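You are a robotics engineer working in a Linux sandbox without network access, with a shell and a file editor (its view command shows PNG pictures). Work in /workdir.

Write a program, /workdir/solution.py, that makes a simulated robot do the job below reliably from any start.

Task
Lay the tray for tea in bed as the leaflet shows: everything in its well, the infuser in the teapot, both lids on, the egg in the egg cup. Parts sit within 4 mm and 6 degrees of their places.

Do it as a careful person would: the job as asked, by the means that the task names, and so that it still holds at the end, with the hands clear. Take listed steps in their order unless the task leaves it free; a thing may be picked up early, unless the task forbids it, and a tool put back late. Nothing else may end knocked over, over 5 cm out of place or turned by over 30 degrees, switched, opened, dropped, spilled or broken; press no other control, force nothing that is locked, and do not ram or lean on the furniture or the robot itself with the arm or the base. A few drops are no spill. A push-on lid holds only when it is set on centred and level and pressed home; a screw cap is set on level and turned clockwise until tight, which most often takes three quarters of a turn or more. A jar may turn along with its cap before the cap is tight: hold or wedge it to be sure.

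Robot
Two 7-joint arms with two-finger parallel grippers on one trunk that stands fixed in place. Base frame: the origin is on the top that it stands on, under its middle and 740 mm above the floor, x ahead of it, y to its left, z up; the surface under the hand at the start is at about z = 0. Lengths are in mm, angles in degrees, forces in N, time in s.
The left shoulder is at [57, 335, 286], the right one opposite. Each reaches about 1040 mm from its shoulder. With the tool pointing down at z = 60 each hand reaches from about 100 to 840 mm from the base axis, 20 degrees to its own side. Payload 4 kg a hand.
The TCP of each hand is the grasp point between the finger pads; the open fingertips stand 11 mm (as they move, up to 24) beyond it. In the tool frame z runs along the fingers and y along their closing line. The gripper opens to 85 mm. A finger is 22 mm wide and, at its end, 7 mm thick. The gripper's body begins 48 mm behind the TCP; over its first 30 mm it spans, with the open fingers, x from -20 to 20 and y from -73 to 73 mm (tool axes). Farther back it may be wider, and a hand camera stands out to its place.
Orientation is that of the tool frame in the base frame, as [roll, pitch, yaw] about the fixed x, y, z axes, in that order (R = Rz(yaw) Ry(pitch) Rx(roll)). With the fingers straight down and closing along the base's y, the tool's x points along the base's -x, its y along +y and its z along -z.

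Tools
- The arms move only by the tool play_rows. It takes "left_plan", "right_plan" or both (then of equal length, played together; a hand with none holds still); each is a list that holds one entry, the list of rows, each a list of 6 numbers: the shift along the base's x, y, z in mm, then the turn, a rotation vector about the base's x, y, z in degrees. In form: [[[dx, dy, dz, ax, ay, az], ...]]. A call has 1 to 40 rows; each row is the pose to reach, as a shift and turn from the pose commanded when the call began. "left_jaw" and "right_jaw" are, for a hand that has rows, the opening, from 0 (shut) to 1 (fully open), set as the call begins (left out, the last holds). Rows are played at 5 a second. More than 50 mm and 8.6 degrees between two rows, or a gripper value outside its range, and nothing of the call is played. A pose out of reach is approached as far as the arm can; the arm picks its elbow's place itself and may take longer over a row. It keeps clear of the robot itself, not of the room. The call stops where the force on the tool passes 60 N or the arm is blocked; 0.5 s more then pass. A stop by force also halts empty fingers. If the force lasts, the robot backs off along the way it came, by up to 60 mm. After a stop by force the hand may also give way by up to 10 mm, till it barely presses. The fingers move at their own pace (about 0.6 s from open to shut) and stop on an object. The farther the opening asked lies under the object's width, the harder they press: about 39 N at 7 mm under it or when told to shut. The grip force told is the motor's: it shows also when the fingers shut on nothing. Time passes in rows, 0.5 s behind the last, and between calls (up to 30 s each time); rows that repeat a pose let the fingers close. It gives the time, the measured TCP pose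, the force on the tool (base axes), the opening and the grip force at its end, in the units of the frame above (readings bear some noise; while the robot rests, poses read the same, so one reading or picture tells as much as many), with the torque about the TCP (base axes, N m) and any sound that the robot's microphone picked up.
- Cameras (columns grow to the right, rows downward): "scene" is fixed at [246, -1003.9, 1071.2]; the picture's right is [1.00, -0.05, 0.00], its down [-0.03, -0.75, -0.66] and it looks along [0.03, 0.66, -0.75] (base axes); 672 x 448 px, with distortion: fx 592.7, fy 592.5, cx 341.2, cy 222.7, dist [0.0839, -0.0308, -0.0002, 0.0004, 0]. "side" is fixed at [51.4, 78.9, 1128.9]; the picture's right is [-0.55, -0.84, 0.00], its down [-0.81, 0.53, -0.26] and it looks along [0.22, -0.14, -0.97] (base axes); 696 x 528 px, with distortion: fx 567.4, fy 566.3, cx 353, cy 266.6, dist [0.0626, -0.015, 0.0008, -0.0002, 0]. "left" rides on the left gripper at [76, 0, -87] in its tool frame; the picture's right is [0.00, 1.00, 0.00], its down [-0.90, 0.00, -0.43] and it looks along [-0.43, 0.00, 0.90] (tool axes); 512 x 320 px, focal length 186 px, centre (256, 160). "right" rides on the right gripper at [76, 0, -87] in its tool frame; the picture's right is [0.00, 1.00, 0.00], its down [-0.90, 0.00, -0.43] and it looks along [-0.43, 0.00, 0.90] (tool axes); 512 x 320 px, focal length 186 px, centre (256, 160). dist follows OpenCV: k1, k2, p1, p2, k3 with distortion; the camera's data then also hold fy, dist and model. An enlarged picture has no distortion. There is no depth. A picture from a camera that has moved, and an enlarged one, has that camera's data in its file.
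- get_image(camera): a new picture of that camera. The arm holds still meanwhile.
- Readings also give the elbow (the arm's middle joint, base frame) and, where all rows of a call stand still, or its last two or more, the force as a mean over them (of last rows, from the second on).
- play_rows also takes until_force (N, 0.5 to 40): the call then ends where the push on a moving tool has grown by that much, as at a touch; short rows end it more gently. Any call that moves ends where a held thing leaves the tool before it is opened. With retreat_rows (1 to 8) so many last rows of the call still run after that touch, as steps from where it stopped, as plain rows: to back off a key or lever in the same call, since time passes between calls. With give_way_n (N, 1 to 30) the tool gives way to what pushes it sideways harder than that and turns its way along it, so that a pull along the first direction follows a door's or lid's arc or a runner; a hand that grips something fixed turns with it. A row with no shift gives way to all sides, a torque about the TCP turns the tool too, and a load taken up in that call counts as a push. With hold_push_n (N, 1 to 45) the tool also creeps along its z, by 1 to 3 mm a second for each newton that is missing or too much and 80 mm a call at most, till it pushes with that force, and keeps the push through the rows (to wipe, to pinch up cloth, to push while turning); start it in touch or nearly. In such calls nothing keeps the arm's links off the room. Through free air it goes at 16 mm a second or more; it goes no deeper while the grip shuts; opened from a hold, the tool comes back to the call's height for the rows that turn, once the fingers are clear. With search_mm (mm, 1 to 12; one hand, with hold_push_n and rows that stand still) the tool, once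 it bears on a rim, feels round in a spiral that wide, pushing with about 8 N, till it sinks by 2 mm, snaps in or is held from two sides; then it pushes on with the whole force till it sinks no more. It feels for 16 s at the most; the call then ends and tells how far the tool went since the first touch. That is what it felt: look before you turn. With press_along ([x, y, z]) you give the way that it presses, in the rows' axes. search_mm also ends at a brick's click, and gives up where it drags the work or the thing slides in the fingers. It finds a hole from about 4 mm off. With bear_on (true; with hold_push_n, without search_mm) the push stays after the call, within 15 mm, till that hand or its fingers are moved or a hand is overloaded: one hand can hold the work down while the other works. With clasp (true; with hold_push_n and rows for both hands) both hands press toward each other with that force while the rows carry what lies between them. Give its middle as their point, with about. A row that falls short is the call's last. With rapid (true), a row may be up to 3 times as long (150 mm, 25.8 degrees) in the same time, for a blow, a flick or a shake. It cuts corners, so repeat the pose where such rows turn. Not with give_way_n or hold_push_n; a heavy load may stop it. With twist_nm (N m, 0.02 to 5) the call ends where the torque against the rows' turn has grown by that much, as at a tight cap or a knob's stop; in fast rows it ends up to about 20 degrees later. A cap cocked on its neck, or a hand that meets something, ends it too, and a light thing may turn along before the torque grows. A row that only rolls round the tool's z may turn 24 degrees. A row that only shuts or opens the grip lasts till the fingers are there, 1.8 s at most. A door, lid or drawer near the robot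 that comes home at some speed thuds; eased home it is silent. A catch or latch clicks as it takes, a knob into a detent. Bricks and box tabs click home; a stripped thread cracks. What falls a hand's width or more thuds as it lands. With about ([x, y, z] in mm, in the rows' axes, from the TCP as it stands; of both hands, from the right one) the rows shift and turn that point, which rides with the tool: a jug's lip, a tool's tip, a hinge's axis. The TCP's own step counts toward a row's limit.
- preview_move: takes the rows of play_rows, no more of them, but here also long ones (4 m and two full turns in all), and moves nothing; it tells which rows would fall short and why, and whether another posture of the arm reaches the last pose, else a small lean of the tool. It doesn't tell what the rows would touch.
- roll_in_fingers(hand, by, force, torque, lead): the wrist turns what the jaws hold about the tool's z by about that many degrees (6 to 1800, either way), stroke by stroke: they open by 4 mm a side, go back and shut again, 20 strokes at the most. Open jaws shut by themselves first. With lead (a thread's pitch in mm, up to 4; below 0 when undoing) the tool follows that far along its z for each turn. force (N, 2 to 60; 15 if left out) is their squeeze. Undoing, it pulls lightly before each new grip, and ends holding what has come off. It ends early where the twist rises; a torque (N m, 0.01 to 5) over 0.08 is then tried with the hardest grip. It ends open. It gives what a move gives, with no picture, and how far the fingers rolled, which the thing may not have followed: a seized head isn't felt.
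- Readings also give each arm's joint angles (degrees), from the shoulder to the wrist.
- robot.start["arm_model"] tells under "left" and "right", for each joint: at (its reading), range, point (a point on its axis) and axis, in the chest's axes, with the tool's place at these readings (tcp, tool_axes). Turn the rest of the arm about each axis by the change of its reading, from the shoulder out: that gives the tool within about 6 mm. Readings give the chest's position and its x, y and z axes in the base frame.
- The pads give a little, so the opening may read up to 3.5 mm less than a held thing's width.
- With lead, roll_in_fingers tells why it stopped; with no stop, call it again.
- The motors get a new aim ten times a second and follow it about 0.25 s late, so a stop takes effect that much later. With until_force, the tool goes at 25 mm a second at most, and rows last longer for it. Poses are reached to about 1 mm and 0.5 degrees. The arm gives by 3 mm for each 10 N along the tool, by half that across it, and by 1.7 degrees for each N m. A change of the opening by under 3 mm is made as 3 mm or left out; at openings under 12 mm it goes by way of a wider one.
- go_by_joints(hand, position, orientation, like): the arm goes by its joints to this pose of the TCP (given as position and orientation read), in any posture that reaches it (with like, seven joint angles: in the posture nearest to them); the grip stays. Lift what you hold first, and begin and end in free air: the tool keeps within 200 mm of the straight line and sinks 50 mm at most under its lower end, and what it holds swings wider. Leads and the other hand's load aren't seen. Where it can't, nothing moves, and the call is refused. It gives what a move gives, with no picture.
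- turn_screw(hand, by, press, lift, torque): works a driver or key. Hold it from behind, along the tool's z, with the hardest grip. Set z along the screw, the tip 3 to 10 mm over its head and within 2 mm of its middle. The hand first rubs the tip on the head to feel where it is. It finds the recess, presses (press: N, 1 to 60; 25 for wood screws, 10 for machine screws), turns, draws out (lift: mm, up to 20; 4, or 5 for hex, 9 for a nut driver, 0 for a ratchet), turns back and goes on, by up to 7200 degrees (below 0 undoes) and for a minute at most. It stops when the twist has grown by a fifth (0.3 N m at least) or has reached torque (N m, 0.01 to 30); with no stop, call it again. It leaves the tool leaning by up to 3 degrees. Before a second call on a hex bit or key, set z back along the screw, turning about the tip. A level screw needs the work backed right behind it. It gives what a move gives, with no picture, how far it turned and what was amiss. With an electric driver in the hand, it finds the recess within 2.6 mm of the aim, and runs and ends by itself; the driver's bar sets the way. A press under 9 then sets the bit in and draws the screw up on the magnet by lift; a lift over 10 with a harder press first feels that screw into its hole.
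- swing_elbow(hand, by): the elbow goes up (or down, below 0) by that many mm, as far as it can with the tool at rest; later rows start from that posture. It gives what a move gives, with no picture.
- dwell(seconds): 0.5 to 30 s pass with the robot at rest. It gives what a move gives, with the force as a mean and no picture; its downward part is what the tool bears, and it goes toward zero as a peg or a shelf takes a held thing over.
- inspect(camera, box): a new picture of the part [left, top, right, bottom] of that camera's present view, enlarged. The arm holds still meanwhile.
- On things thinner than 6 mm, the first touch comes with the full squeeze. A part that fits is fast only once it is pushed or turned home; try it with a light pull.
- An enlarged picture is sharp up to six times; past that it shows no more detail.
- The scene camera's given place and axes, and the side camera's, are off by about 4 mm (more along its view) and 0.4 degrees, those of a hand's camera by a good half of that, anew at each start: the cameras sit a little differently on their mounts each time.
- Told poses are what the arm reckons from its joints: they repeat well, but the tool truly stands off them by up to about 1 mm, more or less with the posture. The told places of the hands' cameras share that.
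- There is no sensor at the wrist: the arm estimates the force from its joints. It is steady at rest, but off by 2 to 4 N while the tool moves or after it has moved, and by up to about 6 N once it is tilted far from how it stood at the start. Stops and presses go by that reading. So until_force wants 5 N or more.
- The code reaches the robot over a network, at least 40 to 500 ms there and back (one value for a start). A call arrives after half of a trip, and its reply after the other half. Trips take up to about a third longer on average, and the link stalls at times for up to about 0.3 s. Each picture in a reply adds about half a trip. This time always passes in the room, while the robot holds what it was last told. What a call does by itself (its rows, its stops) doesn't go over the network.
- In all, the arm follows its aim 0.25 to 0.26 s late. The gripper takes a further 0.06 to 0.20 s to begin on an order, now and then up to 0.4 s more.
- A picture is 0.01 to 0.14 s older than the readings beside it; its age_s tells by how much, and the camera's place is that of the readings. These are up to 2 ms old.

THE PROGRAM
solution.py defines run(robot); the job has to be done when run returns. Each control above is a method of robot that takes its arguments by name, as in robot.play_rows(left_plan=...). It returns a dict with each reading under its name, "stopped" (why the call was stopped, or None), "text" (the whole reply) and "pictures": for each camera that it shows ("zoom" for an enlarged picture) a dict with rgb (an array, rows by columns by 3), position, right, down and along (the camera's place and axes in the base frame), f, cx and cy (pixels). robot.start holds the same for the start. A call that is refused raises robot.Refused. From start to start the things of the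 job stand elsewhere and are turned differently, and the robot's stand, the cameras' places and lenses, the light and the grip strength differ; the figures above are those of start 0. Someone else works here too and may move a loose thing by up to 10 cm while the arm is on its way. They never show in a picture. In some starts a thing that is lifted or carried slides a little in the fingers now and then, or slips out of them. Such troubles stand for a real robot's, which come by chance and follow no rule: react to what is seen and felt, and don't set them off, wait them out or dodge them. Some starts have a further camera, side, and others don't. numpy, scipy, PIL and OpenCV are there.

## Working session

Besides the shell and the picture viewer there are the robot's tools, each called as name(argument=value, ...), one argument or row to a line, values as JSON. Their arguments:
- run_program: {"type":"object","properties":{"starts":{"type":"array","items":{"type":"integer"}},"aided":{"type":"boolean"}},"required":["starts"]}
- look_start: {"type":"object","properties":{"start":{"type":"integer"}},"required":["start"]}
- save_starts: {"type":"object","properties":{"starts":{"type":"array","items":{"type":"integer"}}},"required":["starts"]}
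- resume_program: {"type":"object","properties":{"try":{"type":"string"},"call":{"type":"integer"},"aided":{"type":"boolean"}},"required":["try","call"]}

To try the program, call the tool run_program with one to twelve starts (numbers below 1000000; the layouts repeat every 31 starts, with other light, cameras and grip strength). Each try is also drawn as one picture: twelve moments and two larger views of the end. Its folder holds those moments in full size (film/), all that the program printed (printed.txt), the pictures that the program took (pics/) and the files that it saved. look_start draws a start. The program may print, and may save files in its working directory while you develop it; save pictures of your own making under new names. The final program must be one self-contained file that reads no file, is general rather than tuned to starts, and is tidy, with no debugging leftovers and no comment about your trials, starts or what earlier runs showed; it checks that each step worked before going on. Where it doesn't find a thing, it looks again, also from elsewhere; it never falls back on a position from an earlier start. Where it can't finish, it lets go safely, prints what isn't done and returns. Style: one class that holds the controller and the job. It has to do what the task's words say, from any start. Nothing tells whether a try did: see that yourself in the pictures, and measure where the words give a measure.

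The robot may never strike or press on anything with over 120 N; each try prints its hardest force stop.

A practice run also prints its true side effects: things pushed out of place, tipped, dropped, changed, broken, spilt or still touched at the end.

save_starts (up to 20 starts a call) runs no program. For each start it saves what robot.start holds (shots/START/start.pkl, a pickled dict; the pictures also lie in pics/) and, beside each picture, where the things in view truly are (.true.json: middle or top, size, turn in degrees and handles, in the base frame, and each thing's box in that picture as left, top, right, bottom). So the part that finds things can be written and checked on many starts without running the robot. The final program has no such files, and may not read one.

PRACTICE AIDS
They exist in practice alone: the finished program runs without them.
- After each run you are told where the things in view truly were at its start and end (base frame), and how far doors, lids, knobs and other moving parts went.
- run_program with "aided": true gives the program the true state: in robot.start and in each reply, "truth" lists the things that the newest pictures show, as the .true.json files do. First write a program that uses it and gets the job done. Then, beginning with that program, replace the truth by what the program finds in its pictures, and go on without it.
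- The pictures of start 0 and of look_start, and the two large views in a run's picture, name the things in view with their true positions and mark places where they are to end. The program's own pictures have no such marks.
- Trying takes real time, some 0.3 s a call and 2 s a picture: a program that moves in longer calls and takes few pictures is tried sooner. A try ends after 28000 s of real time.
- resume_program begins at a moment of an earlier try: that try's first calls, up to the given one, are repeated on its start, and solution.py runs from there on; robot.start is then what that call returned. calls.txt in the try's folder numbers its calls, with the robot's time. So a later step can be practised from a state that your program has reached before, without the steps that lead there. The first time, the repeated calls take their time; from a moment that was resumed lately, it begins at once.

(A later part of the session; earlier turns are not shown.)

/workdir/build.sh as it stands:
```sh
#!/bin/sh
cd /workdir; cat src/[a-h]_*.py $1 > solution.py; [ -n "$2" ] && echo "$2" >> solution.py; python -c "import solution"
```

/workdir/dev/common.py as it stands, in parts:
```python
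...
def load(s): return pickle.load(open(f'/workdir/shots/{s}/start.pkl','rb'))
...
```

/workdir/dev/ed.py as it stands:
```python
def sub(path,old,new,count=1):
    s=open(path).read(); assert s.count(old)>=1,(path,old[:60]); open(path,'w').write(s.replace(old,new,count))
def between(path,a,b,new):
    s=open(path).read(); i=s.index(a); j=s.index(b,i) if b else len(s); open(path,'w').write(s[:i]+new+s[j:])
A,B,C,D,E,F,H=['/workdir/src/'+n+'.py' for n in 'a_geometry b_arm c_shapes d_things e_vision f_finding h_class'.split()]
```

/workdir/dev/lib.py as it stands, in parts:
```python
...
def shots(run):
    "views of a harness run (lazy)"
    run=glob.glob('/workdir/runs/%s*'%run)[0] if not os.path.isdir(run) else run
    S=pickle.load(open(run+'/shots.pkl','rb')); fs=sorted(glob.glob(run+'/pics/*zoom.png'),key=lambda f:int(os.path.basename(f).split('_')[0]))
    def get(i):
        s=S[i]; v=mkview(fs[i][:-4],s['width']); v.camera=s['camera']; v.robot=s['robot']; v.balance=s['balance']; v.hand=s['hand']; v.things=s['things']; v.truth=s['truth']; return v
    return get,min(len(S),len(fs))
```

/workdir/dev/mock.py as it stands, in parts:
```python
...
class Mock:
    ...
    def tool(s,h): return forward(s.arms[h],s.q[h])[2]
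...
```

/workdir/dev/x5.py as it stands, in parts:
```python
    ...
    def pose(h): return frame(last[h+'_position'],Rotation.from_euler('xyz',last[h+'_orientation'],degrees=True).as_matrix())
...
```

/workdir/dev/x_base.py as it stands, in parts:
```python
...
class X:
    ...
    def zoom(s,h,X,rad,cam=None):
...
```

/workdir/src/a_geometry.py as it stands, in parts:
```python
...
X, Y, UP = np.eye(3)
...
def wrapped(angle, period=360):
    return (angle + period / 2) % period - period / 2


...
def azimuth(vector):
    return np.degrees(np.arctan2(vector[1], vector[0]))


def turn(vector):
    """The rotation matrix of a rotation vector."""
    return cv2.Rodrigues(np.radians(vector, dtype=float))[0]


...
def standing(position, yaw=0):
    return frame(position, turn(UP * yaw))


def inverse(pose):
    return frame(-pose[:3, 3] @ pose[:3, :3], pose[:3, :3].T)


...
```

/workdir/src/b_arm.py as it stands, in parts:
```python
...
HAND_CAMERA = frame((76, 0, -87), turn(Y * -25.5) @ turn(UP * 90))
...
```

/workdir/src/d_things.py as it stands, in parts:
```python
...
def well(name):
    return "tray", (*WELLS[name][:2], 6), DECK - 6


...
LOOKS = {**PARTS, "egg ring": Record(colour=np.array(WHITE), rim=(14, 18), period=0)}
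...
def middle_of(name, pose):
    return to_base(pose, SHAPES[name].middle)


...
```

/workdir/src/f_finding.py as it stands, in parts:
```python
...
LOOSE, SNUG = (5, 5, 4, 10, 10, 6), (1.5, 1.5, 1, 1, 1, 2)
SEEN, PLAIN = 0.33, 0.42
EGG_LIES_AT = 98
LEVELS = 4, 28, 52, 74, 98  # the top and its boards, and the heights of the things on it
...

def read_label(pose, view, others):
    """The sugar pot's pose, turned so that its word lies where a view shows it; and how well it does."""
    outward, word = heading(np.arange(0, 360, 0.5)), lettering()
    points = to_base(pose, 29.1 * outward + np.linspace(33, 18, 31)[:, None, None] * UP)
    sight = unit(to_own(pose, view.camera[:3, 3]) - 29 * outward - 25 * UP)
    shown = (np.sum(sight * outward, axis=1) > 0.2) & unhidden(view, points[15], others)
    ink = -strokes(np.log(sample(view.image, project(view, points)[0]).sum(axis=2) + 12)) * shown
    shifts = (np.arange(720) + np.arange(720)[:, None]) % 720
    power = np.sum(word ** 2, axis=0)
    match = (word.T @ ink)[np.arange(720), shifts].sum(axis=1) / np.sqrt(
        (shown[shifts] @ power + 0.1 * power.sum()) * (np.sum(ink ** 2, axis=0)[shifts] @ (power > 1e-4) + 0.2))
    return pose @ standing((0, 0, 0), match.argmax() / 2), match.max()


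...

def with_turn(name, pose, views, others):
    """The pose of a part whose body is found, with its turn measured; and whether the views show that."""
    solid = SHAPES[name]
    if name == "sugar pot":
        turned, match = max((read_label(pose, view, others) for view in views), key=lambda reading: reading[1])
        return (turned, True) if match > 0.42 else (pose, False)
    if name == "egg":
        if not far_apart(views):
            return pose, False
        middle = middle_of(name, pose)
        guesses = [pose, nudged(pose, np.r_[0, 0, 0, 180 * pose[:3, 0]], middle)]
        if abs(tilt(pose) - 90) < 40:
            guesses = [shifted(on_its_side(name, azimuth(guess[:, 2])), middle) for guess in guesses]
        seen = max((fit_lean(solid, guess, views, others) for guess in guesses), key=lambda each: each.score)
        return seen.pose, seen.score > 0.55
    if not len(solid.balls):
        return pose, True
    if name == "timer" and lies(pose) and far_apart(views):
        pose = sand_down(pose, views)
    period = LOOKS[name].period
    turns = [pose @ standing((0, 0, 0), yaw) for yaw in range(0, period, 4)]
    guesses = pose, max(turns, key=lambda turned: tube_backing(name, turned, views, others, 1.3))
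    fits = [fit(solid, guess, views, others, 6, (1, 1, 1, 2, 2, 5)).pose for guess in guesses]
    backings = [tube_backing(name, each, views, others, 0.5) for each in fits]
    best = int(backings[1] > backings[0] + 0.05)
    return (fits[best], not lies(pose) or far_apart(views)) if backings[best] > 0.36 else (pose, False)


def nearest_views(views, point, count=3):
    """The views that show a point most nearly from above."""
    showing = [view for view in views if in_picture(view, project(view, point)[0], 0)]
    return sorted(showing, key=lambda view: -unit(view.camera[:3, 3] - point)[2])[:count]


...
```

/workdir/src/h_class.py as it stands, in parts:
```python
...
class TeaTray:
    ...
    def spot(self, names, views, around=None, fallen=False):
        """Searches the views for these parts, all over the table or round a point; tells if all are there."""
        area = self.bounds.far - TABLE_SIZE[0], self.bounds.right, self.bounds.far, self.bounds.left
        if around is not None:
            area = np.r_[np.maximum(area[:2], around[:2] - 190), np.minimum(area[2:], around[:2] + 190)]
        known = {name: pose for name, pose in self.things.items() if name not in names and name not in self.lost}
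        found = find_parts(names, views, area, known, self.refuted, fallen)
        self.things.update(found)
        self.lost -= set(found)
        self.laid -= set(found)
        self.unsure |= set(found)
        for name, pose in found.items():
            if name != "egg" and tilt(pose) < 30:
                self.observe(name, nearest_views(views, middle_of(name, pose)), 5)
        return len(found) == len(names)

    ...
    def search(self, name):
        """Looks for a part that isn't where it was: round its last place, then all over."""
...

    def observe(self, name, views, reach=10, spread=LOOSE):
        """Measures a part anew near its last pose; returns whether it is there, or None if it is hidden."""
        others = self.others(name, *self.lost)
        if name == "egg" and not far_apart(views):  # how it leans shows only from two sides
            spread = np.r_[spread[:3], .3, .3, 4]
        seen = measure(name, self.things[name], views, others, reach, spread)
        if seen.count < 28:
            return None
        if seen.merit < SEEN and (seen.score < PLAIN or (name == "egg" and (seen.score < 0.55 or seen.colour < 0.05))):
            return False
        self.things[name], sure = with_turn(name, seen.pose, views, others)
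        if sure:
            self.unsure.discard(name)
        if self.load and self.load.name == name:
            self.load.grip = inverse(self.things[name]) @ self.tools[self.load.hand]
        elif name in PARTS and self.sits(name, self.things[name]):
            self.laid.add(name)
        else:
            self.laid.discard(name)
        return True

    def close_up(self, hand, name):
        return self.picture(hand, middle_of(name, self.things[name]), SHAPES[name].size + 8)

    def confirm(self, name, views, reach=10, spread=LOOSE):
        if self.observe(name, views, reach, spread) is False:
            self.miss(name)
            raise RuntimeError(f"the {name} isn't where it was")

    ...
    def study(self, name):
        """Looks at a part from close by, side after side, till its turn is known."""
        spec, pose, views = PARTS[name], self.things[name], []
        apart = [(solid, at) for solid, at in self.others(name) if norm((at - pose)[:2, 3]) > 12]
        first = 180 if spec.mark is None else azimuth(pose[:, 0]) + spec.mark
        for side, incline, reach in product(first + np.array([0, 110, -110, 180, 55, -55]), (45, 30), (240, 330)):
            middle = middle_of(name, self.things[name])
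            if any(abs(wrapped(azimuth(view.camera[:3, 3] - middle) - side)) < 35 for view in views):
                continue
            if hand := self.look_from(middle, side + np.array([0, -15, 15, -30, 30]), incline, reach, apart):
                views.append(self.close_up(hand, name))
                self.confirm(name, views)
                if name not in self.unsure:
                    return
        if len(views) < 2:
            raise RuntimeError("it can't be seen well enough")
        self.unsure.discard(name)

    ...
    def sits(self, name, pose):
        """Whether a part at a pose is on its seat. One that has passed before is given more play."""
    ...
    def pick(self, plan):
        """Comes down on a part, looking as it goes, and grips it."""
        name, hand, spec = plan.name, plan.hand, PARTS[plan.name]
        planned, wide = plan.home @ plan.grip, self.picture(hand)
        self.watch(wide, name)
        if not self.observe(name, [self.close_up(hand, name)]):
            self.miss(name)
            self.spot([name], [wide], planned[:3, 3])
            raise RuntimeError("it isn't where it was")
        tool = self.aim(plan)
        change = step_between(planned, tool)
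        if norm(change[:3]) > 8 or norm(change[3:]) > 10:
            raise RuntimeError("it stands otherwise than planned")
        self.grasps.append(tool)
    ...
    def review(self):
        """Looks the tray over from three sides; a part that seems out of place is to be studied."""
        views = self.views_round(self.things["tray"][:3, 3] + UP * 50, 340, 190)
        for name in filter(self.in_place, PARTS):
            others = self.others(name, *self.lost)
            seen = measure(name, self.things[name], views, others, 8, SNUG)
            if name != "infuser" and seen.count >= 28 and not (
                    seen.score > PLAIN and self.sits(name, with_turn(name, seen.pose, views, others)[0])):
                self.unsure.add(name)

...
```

View /workdir/runs/030_start1009/film.png

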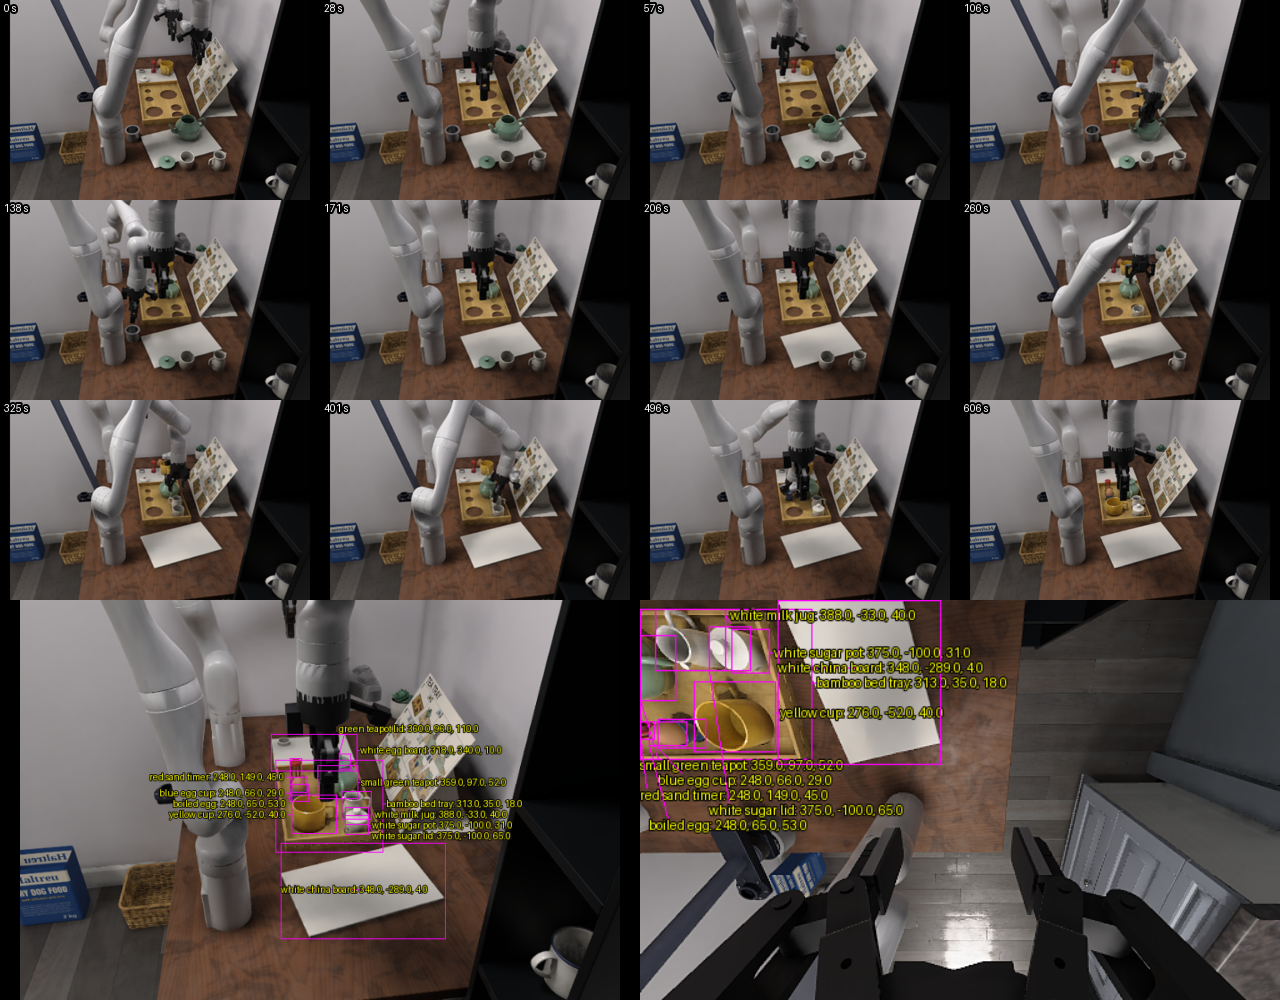

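```bash
cd /workdir && ls runs/030_start1009 runs/030_start1009/film; cat runs/030_start1009/printed.txt; grep -n "left the tool" -B6 -A3 runs/030_start1009/calls.txt | cut -c1-220 | head -50; head -5 runs/030_start1009/calls.txt | cut -c1-200
```

```text
runs/030_start1009:
calls.txt
film
film.png
pics
printed.txt
solution.py

runs/030_start1009/film:
00_0s.png
01_28s.png
02_57s.png
03_106s.png
04_138s.png
05_171s.png
06_206s.png
07_260s.png
08_325s.png
09_401s.png
10_496s.png
11_606s.png
lay(milk jug): the right arm was stopped: stopped in row 4 (right hand): the held thing left the tool; the commanded pose is now the measured one
lay(milk jug): the right arm was stopped: stopped in row 4 (right hand): the held thing left the tool; the commanded pose is now the measured one
The tray is laid.
1 1.9 s play_rows
2 4.1 s play_rows
3 10.3 s go_by_joints
4 14.8 s play_rows
5 16.3 s play_rows
```

```bash
cd /workdir && for f in runs/02[3-79]*/log.txt; do grep -H "^lay.*held thing left" $f | cut -c1-130; done; grep -n "milk jug" -A1 runs/029_start27/log.txt | cut -c1-170 | head -50; ls runs/030_start1009/pics | grep png | sed -n '55,100p' | tr '\n' ' '; sed -n '120,200p' runs/030_start1009/calls.txt | tr '\n' ';'
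```

```text
runs/027_start10/log.txt:lay('egg',): the left arm was stopped: stopped in row 7 (left hand): the held thing left the tool; the co
runs/027_start15/log.txt:lay('sugar lid',): the right arm was stopped: stopped in row 5 (right hand): the held thing left the tool
runs/029_start27/log.txt:lay('milk jug',): the right arm was stopped: stopped in row 5 (right hand): the held thing left the tool;
6:        p13 milk jug ok s0.64 c0.80 n500 tilt 0.5 [ 579.9 -424.2    2.9] ERR [ 0.1 -0.3  3. ] yaw 0.1 ttilt 0 
7-        p13 teapot lid ok s0.63 c0.89 n497 tilt 0.9 [ 212.9 -414.9    8.7] ERR [-1.3  0.2  0.2] yaw -0.0 ttilt 0 
--
78:  261 #126 p56 lay milk jug
79:  272 #129 p56 pick milk jug right (75, 0, 0) yaw 0
80:        p57 milk jug ok s0.68 c0.73 n259 tilt 0.3 [ 579.6 -423.5    1.1] ERR [0.  0.4 1.2] yaw -0.5 ttilt 0 
81:        p58 milk jug ok s0.68 c0.72 n250 tilt 0.3 [ 579.8 -423.4    1.4] ERR [0.2 0.5 1.4] yaw -0.4 ttilt 0 
82:        p59 milk jug ok s0.69 c0.71 n242 tilt 0.3 [ 579.7 -423.3    1.3] ERR [0.1 0.6 1.4] yaw -0.5 ttilt 0 
83-      jaw right 0 46.7 24.9 lean 0
--
86:lay('milk jug',): the right arm was stopped: stopped in row 5 (right hand): the held thing left the tool; the commanded pose is now the measured one
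87-  284 #138 p60 recover 
--
89:  287 #140 p60 lay milk jug
90:  287 #140 p60 search milk jug
91:        p62 milk jug ok s0.65 c0.71 n780 tilt 0.3 [ 578.7 -426.2    2.5] ERR [-0.3 -0.7  2.6] yaw 0.3 ttilt 0 
92:      spot ['milk jug'] True lost set() [] [([585.0, -432.0, 34.0], 0)]
93:  310 #148 p63 pick milk jug right (45, 0, 0) yaw 0
94:        p64 milk jug ok s0.68 c0.67 n251 tilt 0.3 [ 578.8 -425.3    1.2] ERR [0.  0.2 1.2] yaw 0.3 ttilt 0 
95:        p65 milk jug ok s0.68 c0.66 n246 tilt 0.3 [ 578.7 -425.1    1.2] ERR [-0.1  0.5  1.2] yaw 0.3 ttilt 0 
96:        p66 milk jug ok s0.69 c0.69 n241 tilt 0.3 [ 579.1 -425.2    1.3] ERR [0.2 0.4 1.3] yaw 0.3 ttilt 0 
97-      jaw right 0 47.3 24.8 lean 0
--
100:        p68 milk jug ok s0.63 c0.75 n223 tilt 0.1 off [ 0.5  1.2 48.6 -4.9] ERR [-0.8  0.8  1.9] yaw -0.6 ttilt 0 
101:        p70 milk jug ok s0.66 c0.68 n226 tilt 0.1 off [-0.2 -0.3 14.6  0.2] ERR [0.  0.9 1.2] yaw 0.1 ttilt 0 
102-      ! #163 stopped in row 9 (right hand): the force on the tool changed by as much as was asked; the  
103:        p71 milk jug ok s0.65 c0.67 n206 tilt 0.2 off [-0.4  0.1  1.2  0.2] ERR [-0.7  0.3  2. ] yaw 0.2 ttilt 0 
104-  334 #164 p72 release 
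105:        p72 milk jug ok s0.65 c0.69 n240 tilt 0.3 off [-0.6  0.5  0.3  0.2] ERR [0.  0.7 1.1] yaw 0.2 ttilt 0 
106-  337 #167 p73 lay sugar lid
--
233:TRUE teapot 0.0/0/0, infuser 2.9/-0/0, teapot lid 1.5/-0/0, sugar pot 0.0/-1/0, milk jug 1.0/0/0, sugar lid 0.5/-0/0, timer 1.4/0/0, egg cup 0.5/-0/0, egg 0.0/0/0, cu
147_zoom.png 152_zoom.png 153_zoom.png 155_zoom.png 156_zoom.png 158_zoom.png 161_zoom.png 166_zoom.png 171_zoom.png 172_zoom.png 175_zoom.png 177_zoom.png 181_zoom.png 182_zoom.png 184_zoom.png 185_zoom.png 187_zoom.png 188_zoom.png 190_zoom.png 194_zoom.png 198_zoom.png 201_zoom.png 202_zoom.png 206_zoom.png 208_zoom.png 214_zoom.png 216_zoom.png 219_zoom.png 221_zoom.png 224_zoom.png 225_zoom.png 228_zoom.png 230_zoom.png 237_zoom.png 239_zoom.png 241_zoom.png 243_zoom.png 246_zoom.png 247_zoom.png 251_zoom.png 253_zoom.png 256_zoom.png 257_zoom.png 259_zoom.png 260_zoom.png 262_zoom.png 120 235.9 s inspect;121 238.6 s play_rows;122 238.8 s inspect;123 240.6 s play_rows;124 246.4 s play_rows;125 248.7 s play_rows;126 248.9 s inspect;127 249.2 s inspect;128 251.1 s play_rows;129 251.3 s inspect;130 251.7 s inspect;131 254.6 s play_rows;132 254.8 s inspect;133 256.1 s play_rows;134 258.0 s play_rows;135 258.3 s inspect;136 259.9 s play_rows;137 265.3 s go_by_joints;138 267.4 s play_rows;139 267.6 s inspect;140 269.9 s play_rows;141 275.1 s go_by_joints;142 276.3 s play_rows;143 276.6 s inspect;144 277.0 s inspect;145 278.4 s play_rows;146 280.4 s play_rows;147 280.6 s inspect;148 283.6 s play_rows;149 283.8 s inspect;150 286.1 s play_rows;151 291.8 s play_rows;152 292.1 s inspect;153 292.5 s inspect;154 298.6 s play_rows;155 298.8 s inspect;156 299.1 s inspect;157 301.0 s play_rows;158 301.2 s inspect;159 301.6 s inspect;160 304.8 s play_rows;161 305.0 s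 inspect;162 306.7 s play_rows;163 308.2 s play_rows;164 308.4 s inspect;165 310.3 s play_rows;166 316.3 s go_by_joints;167 318.0 s play_rows;168 318.2 s inspect;169 320.5 s play_rows;170 323.1 s play_rows;171 323.4 s inspect;172 323.8 s inspect;173 325.3 s play_rows;174 327.1 s play_rows;175 327.3 s inspect;176 330.2 s play_rows;177 330.6 s inspect;178 332.7 s play_rows;179 334.5 s play_rows;180 335.4 s play_rows;181 336.6 s play_rows;182 338.4 s go_by_joints;183 338.6 s inspect;184 340.1 s play_rows;185 340.4 s inspect;186 342.7 s play_rows;187 342.9 s inspect;188 345.5 s play_rows;189 345.8 s inspect;190 348.1 s play_rows;191 349.9 s play_rows;192 350.2 s inspect;193 350.6 s inspect;194 352.1 s play_rows;195 353.8 s play_rows;196 354.0 s inspect;197 357.0 s play_rows;198 357.3 s inspect;199 359.6 s play_rows;200 361.2 s play_rows;
```

```bash
cd /workdir && python - <<'E'
import cv2,numpy as np
ids=[149,153,156,159,161,164,168,172,175,177,182,184,185,187,188,190,194,198,201,202,206,208,214,216,219,221,224,225,228,230]
import glob,os
fs=sorted(glob.glob('runs/030_start1009/pics/*zoom.png'),key=lambda f:int(os.path.basename(f).split('_')[0]))
fs=[f for f in fs if 150<=int(os.path.basename(f).split('_')[0])<=232][:30]
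ims=[]
for f in fs:
    im=cv2.resize(cv2.imread(f),(320,200)); cv2.putText(im,os.path.basename(f)[:3],(4,18),0,.6,(0,255,255),2); ims.append(im)
while len(ims)%5: ims.append(ims[0]*0)
cv2.imwrite('out/s.png',np.vstack([np.hstack(ims[i:i+5]) for i in range(0,len(ims),5)]))
E
sed -n '200,225p' runs/030_start1009/calls.txt | tr '\n' ';'
```

```text
200 361.2 s play_rows;201 362.2 s play_rows;202 363.4 s play_rows;203 365.3 s go_by_joints;204 365.6 s inspect;205 367.1 s play_rows;206 367.3 s inspect;207 369.4 s play_rows;208 369.6 s inspect;209 372.5 s play_rows;210 372.9 s inspect;211 375.3 s play_rows;212 376.7 s play_rows;213 377.0 s inspect;214 377.4 s inspect;215 378.9 s play_rows;216 380.6 s play_rows;217 380.9 s inspect;218 383.9 s play_rows;219 384.1 s inspect;220 386.3 s play_rows;221 391.9 s play_rows;222 392.2 s inspect;223 392.6 s inspect;224 395.3 s play_rows;225 395.5 s inspect;
```

View /workdir/out/s.png

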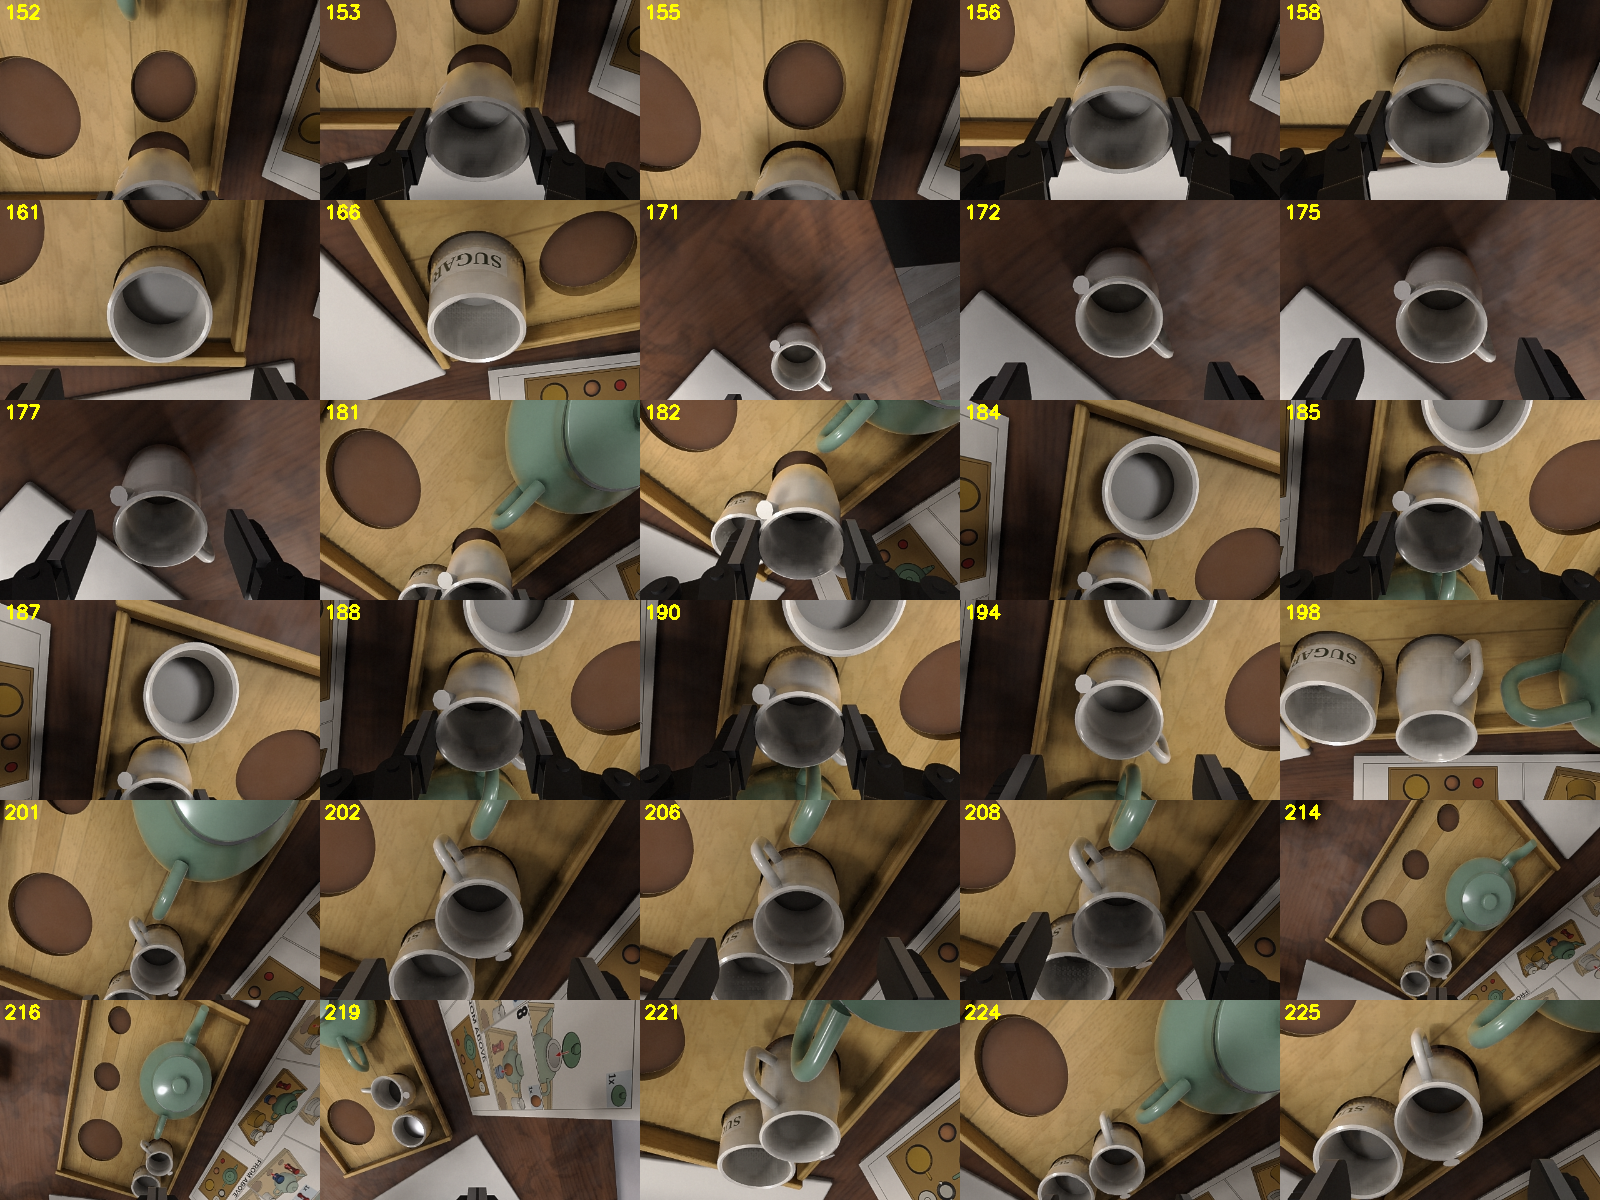

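```bash
cd /workdir && grep -n "observe(\|confirm(\|with_turn(" src/*.py dev/mock.py && python - <<'E'
exec(open('/workdir/dev/ed.py').read())
sub(F,'''def read_label(pose, view, others):
    """The sugar pot's pose, turned so that its word lies where a view shows it; and how well it does."""''','''def read_label(pose, view, others, scope):
    """The sugar pot's pose, turned by up to scope so that its word lies where a view shows it; and how well."""''')
sub(F,'''    return pose @ standing((0, 0, 0), match.argmax() / 2), match.max()''','''    match *= np.abs(wrapped(np.arange(720) / 2)) <= scope
    return pose @ standing((0, 0, 0), match.argmax() / 2), match.max()''')
sub(F,'''def with_turn(name, pose, views, others):
    """The pose of a part whose body is found, with its turn measured; and whether the views show that."""''','''def with_turn(name, pose, views, others, scope):
    """The pose of a part whose body is found, with its turn measured; and whether the views show that.

    Scope is how far it may have turned from this pose.
    """''')
sub(F,'''        turned, match = max((read_label(pose, view, others) for view in views), key=lambda reading: reading[1])''','''        turned, match = max((read_label(pose, view, others, scope) for view in views), key=lambda each: each[1])''')
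sub(F,'''    period = LOOKS[name].period
    turns = [pose @ standing((0, 0, 0), yaw) for yaw in range(0, period, 4)]''','''    scope = min(scope, LOOKS[name].period // 2)
    turns = [pose @ standing((0, 0, 0), yaw) for yaw in range(-scope, scope + 1, 4)]''')
sub(F,'SEEN, PLAIN = 0.33, 0.42','SEEN, PLAIN = 0.33, 0.42\nSLIGHT_TURN, ANY_TURN = 16, 180')
sub(H,'def observe(self, name, views, reach=10, spread=LOOSE):','def observe(self, name, views, reach=10, spread=LOOSE, scope=SLIGHT_TURN):')
sub(H,'with_turn(name, seen.pose, views, others)\n','with_turn(name, seen.pose, views, others, scope)\n')
sub(H,'''    def confirm(self, name, views, reach=10, spread=LOOSE):
        if self.observe(name, views, reach, spread) is False:''','''    def confirm(self, name, views, reach=10, spread=LOOSE, scope=SLIGHT_TURN):
        if self.observe(name, views, reach, spread, scope) is False:''')
sub(H,'nearest_views(views, middle_of(name, pose)), 5)','nearest_views(views, middle_of(name, pose)), 5, scope=ANY_TURN)')
sub(H,'''                self.confirm(name, views)
''','''                self.confirm(name, views, scope=ANY_TURN)
''')
sub(H,'if not self.observe(name, [self.close_up(hand, name)]):','if not self.observe(name, [self.close_up(hand, name)], scope=ANY_TURN):')
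sub(H,'self.sits(name, with_turn(name, seen.pose, views, others)[0])','self.sits(name, with_turn(name, seen.pose, views, others, ANY_TURN)[0])')
E
./build.sh dev/harness.py; awk 'length>120 {print FILENAME":"FNR": "$0}' src/*.py
```

```text
src/f_finding.py:215:def with_turn(name, pose, views, others):
src/h_class.py:350:                self.observe(name, nearest_views(views, middle_of(name, pose)), 5)
src/h_class.py:397:    def observe(self, name, views, reach=10, spread=LOOSE):
src/h_class.py:407:        self.things[name], sure = with_turn(name, seen.pose, views, others)
src/h_class.py:421:    def confirm(self, name, views, reach=10, spread=LOOSE):
src/h_class.py:422:        if self.observe(name, views, reach, spread) is False:
src/h_class.py:441:                self.confirm(name, views)
src/h_class.py:685:        if not self.observe(name, [self.close_up(hand, name)]):
src/h_class.py:699:            self.confirm(name, [self.close_up(hand, name)], 6)
src/h_class.py:733:        if not self.observe(name, views[1:]) and self.observe(name, views[1:], 22, 2.5 * np.array(LOOSE)) is False:
src/h_class.py:742:            self.confirm(host, views[1:], 5, SNUG)
src/h_class.py:762:            self.observe(name, [self.close_up(hand, name)], 6)
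src/h_class.py:777:        if self.observe(load.name, [self.close_up(load.hand, load.name)], 14) is False:
src/h_class.py:869:                    seen.score > PLAIN and self.sits(name, with_turn(name, seen.pose, views, others)[0])):
```

```bash
cd /workdir && cat > dev/t_bias.py <<'E'
exec(open('/workdir/dev/lib.py').read())
import re
rows=[]
for run in sorted(glob.glob('/workdir/runs/0[23]*')):
    if run[-16:]<'025' or not os.path.exists(run+'/shots.pkl') or int(os.path.basename(run)[:3])<25: continue
    S=pickle.load(open(run+'/shots.pkl','rb')); L=open(run+'/log.txt').read().split('\n'); plan=None
    for i,l in enumerate(L):
        if ' pick ' in l: plan=l
        if 'release' in l and plan and 'pick egg ' in plan and 'egg cup' not in plan and 'STATION' not in plan:
            cups=[k for k in range(i-8,i) if 'egg cup ok' in L[k]]
            if not cups: continue
            k=cups[-1]; num=lambda s:np.array([float(x) for x in re.search(r'ERR \[(.*?)\]',s).group(1).split()])
            p=int(re.search(r'p(\d+)',L[k]).group(1)); cam=S[p]['camera']; tool=cam@inverse(HAND_CAMERA); R=turn(UP*azimuth(tool[:,0]))
            e,c=num(L[k-1]),num(L[k]); tt=re.search(r'ttilt (\S+)',L[i+1]); 
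            last=[x for x in L[k+1:i] if ' egg ' in x]; off=re.search(r'off \[(.*?)\]',last[-1]).group(1).split()[:3] if last and 'off' in last[-1] else None
            print(os.path.basename(run),plan.split('egg')[1].ljust(36),'egg',e@R,'cup',c@R,'rel',(e-c)@R,'off',off,'forced' if any('stopped' in x for x in L[k:i]) else '','T',tt and tt.group(1))
E
python dev/t_bias.py | cut -c1-200
```

```text
026_start11  right (0, -45, 0) yaw 0             egg [-2.12 -1.13 -1.5 ] cup [ 0.97 -0.92 -1.3 ] rel [-3.09 -0.21 -0.2 ] off ['-0.1', '0.3', '12.9'] forced T 23
026_start11  right (60, 0, 0) yaw 0 RIM          egg [-0.37 -0.35 -0.2 ] cup [ 0.11 -0.17 -0.8 ] rel [-0.48 -0.18  0.6 ] off ['0.1', '0.4', '9.1'] forced T 0
026_start13  right (0, -55, 0) yaw 345           egg [-1.39 -0.92 -0.4 ] cup [ 1.81 -1.34 -1.  ] rel [-3.2   0.42  0.6 ] off ['0.4', '-0.4', '12.6'] forced T 15
026_start13  right (45, 0, 0) yaw 0 RIM          egg [-0.72  0.55 -0.3 ] cup [-0.28 -0.15 -0.7 ] rel [-0.44  0.7   0.4 ] off ['-0.3', '-0.5', '3.2'] forced T 3
026_start13  right (75, 0, 0) yaw 0 RIM          egg [0.01 1.14 0.3 ] cup [-0.25  0.55  0.  ] rel [0.26 0.59 0.3 ] off ['0.5', '-0.4', '-1.1'] forced T 0
026_start16  left (180, 65, 0) yaw 45            egg [-0.24 -0.45 -0.2 ] cup [-0.4  -0.32  0.  ] rel [ 0.15 -0.13 -0.2 ] off ['0.2', '0.5', '10.6'] forced T 2
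026_start16  right (45, 0, 0) yaw 0 RIM          egg [-0.99  0.   -1.1 ] cup [ 0.35 -0.07 -0.3 ] rel [-1.34  0.08 -0.8 ] off ['0.7', '1.6', '0.']  T 0
026_start20  left (195, 75, 0) yaw 60            egg [-0.28 -0.94 -2.4 ] cup [-1.45 -0.47 -0.5 ] rel [ 1.17 -0.47 -1.9 ] off ['0.2', '0.5', '7.4'] forced T 19
026_start20  left (330, 0, 0) yaw 0 RIM          egg [-0.09 -0.05 -0.6 ] cup [ 0.37 -0.25 -0.5 ] rel [-0.46  0.2  -0.1 ] off ['0.9', '-0.1', '3.1'] forced T 2
026_start25  right (0, -55, 0) yaw 345           egg [-1.59  0.72 -1.7 ] cup [ 1.09  1.42 -2.1 ] rel [-2.68 -0.7   0.4 ] off ['-0.6', '-1.9', '13.6'] forced T 30
027_start10  left (330, 0, 0) yaw 15             egg [ 0.17  0.15 -1.7 ] cup [ 0.38  0.51 -0.5 ] rel [-0.21 -0.37 -1.2 ] off ['0.5', '-0.2', '5.9'] forced T 0
027_start15  left (45, -20, 0) yaw 330           egg [-0.47 -1.43 -1.2 ] cup [ 0.86 -1.05 -0.9 ] rel [-1.34 -0.38 -0.3 ] off ['-0.', '0.3', '9.6'] forced T 2
027_start17  left (60, 0, 0) yaw 0               egg [ 0.26  0.15 -1.  ] cup [ 1.24  0.24 -1.  ] rel [-0.98 -0.09  0.  ] off ['-0.', '-0.5', '4.8'] forced T 1
027_start18  left (345, -30, 0) yaw 30           egg [-0.96  0.66 -1.5 ] cup [ 1.17  0.11 -1.1 ] rel [-2.13  0.55 -0.4 ] off ['-0.1', '-1.', '10.9'] forced T 18
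027_start18  right (0, 0, 0) yaw 0 RIM           egg [-0.5   0.29 -0.6 ] cup [-0.41  0.69 -0.9 ] rel [-0.09 -0.4   0.3 ] off ['0.2', '-0.1', '2.9'] forced T 0
028_start24  left (30, -10, 0) yaw 30            egg [-1.75 -0.   -0.4 ] cup [-0.64  0.67 -0.2 ] rel [-1.11 -0.67 -0.2 ] off ['1.3', '-0.2', '6.6'] forced T 1
028_start26  left (0, -30, 0) yaw 15             egg [-0.42 -0.41 -1.6 ] cup [ 1.82 -0.17 -1.  ] rel [-2.23 -0.24 -0.6 ] off ['0.1', '-0.7', '11.2'] forced T 22
028_start26  left (210, 0, 0) yaw 0 RIM          egg [ 0.68  0.18 -0.7 ] cup [ 1.43  0.68 -1.  ] rel [-0.75 -0.49  0.3 ] off ['0.3', '-0.3', '2.7'] forced T 3
029_start15  left (45, -20, 0) yaw 330           egg [-0.59 -0.67 -0.8 ] cup [ 0.95 -1.49 -0.7 ] rel [-1.54  0.82 -0.1 ] off ['-0.2', '-0.1', '8.7'] forced T 14
029_start15  left (270, 0, 0) yaw 0 RIM          egg [ 0.5 -1.3 -0.8] cup [ 1.2 -1.2 -0.6] rel [-0.7 -0.1 -0.2] off ['-0.9', '-0.8', '1.7'] forced T 14
029_start15  right (105, 0, 0) yaw 0 RIM         egg [ 0.89 -0.54 -1.  ] cup [ 0.28 -0.49 -0.3 ] rel [ 0.61 -0.06 -0.7 ] off ['-0.', '-0.4', '0.6'] forced T 0
029_start25  left (180, 65, 0) yaw 270           egg [-0.66 -0.74 -0.3 ] cup [-0.4  -0.02 -0.1 ] rel [-0.26 -0.72 -0.2 ] off ['0.3', '0.1', '10.8'] forced T 0
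029_start27  left (15, -30, 0) yaw 0             egg [-1.1  -0.22 -0.7 ] cup [ 0.73  0.01 -0.9 ] rel [-1.82 -0.23  0.2 ] off ['0.1', '-0.7', '11.5'] forced T 19
029_start27  right (180, 0, 0) yaw 0 RIM         egg [ 0.9 -0.6 -0.4] cup [ 0.7 -0.7 -0.5] rel [0.2 0.1 0.1] off ['0.3', '-0.3', '2.4'] forced T 0
029_start28  left (0, 0, 0) yaw 45               egg [-0.99  0.03 -0.5 ] cup [-0.22 -0.35  0.  ] rel [-0.77  0.38 -0.5 ] off ['0.4', '-0.', '3.9'] forced T 1
029_start29  left (15, -20, 0) yaw 0             egg [-0.34 -0.12 -1.3 ] cup [ 0.58 -0.15 -0.8 ] rel [-0.92  0.03 -0.5 ] off ['0.3', '-0.3', '8.6'] forced T 2
029_start30  left (30, 0, 0) yaw 15              egg [-1.13  0.15 -1.2 ] cup [-0.49  0.22 -0.4 ] rel [-0.64 -0.07 -0.8 ] off ['0.1', '0.3', '4.9'] forced T 0
```

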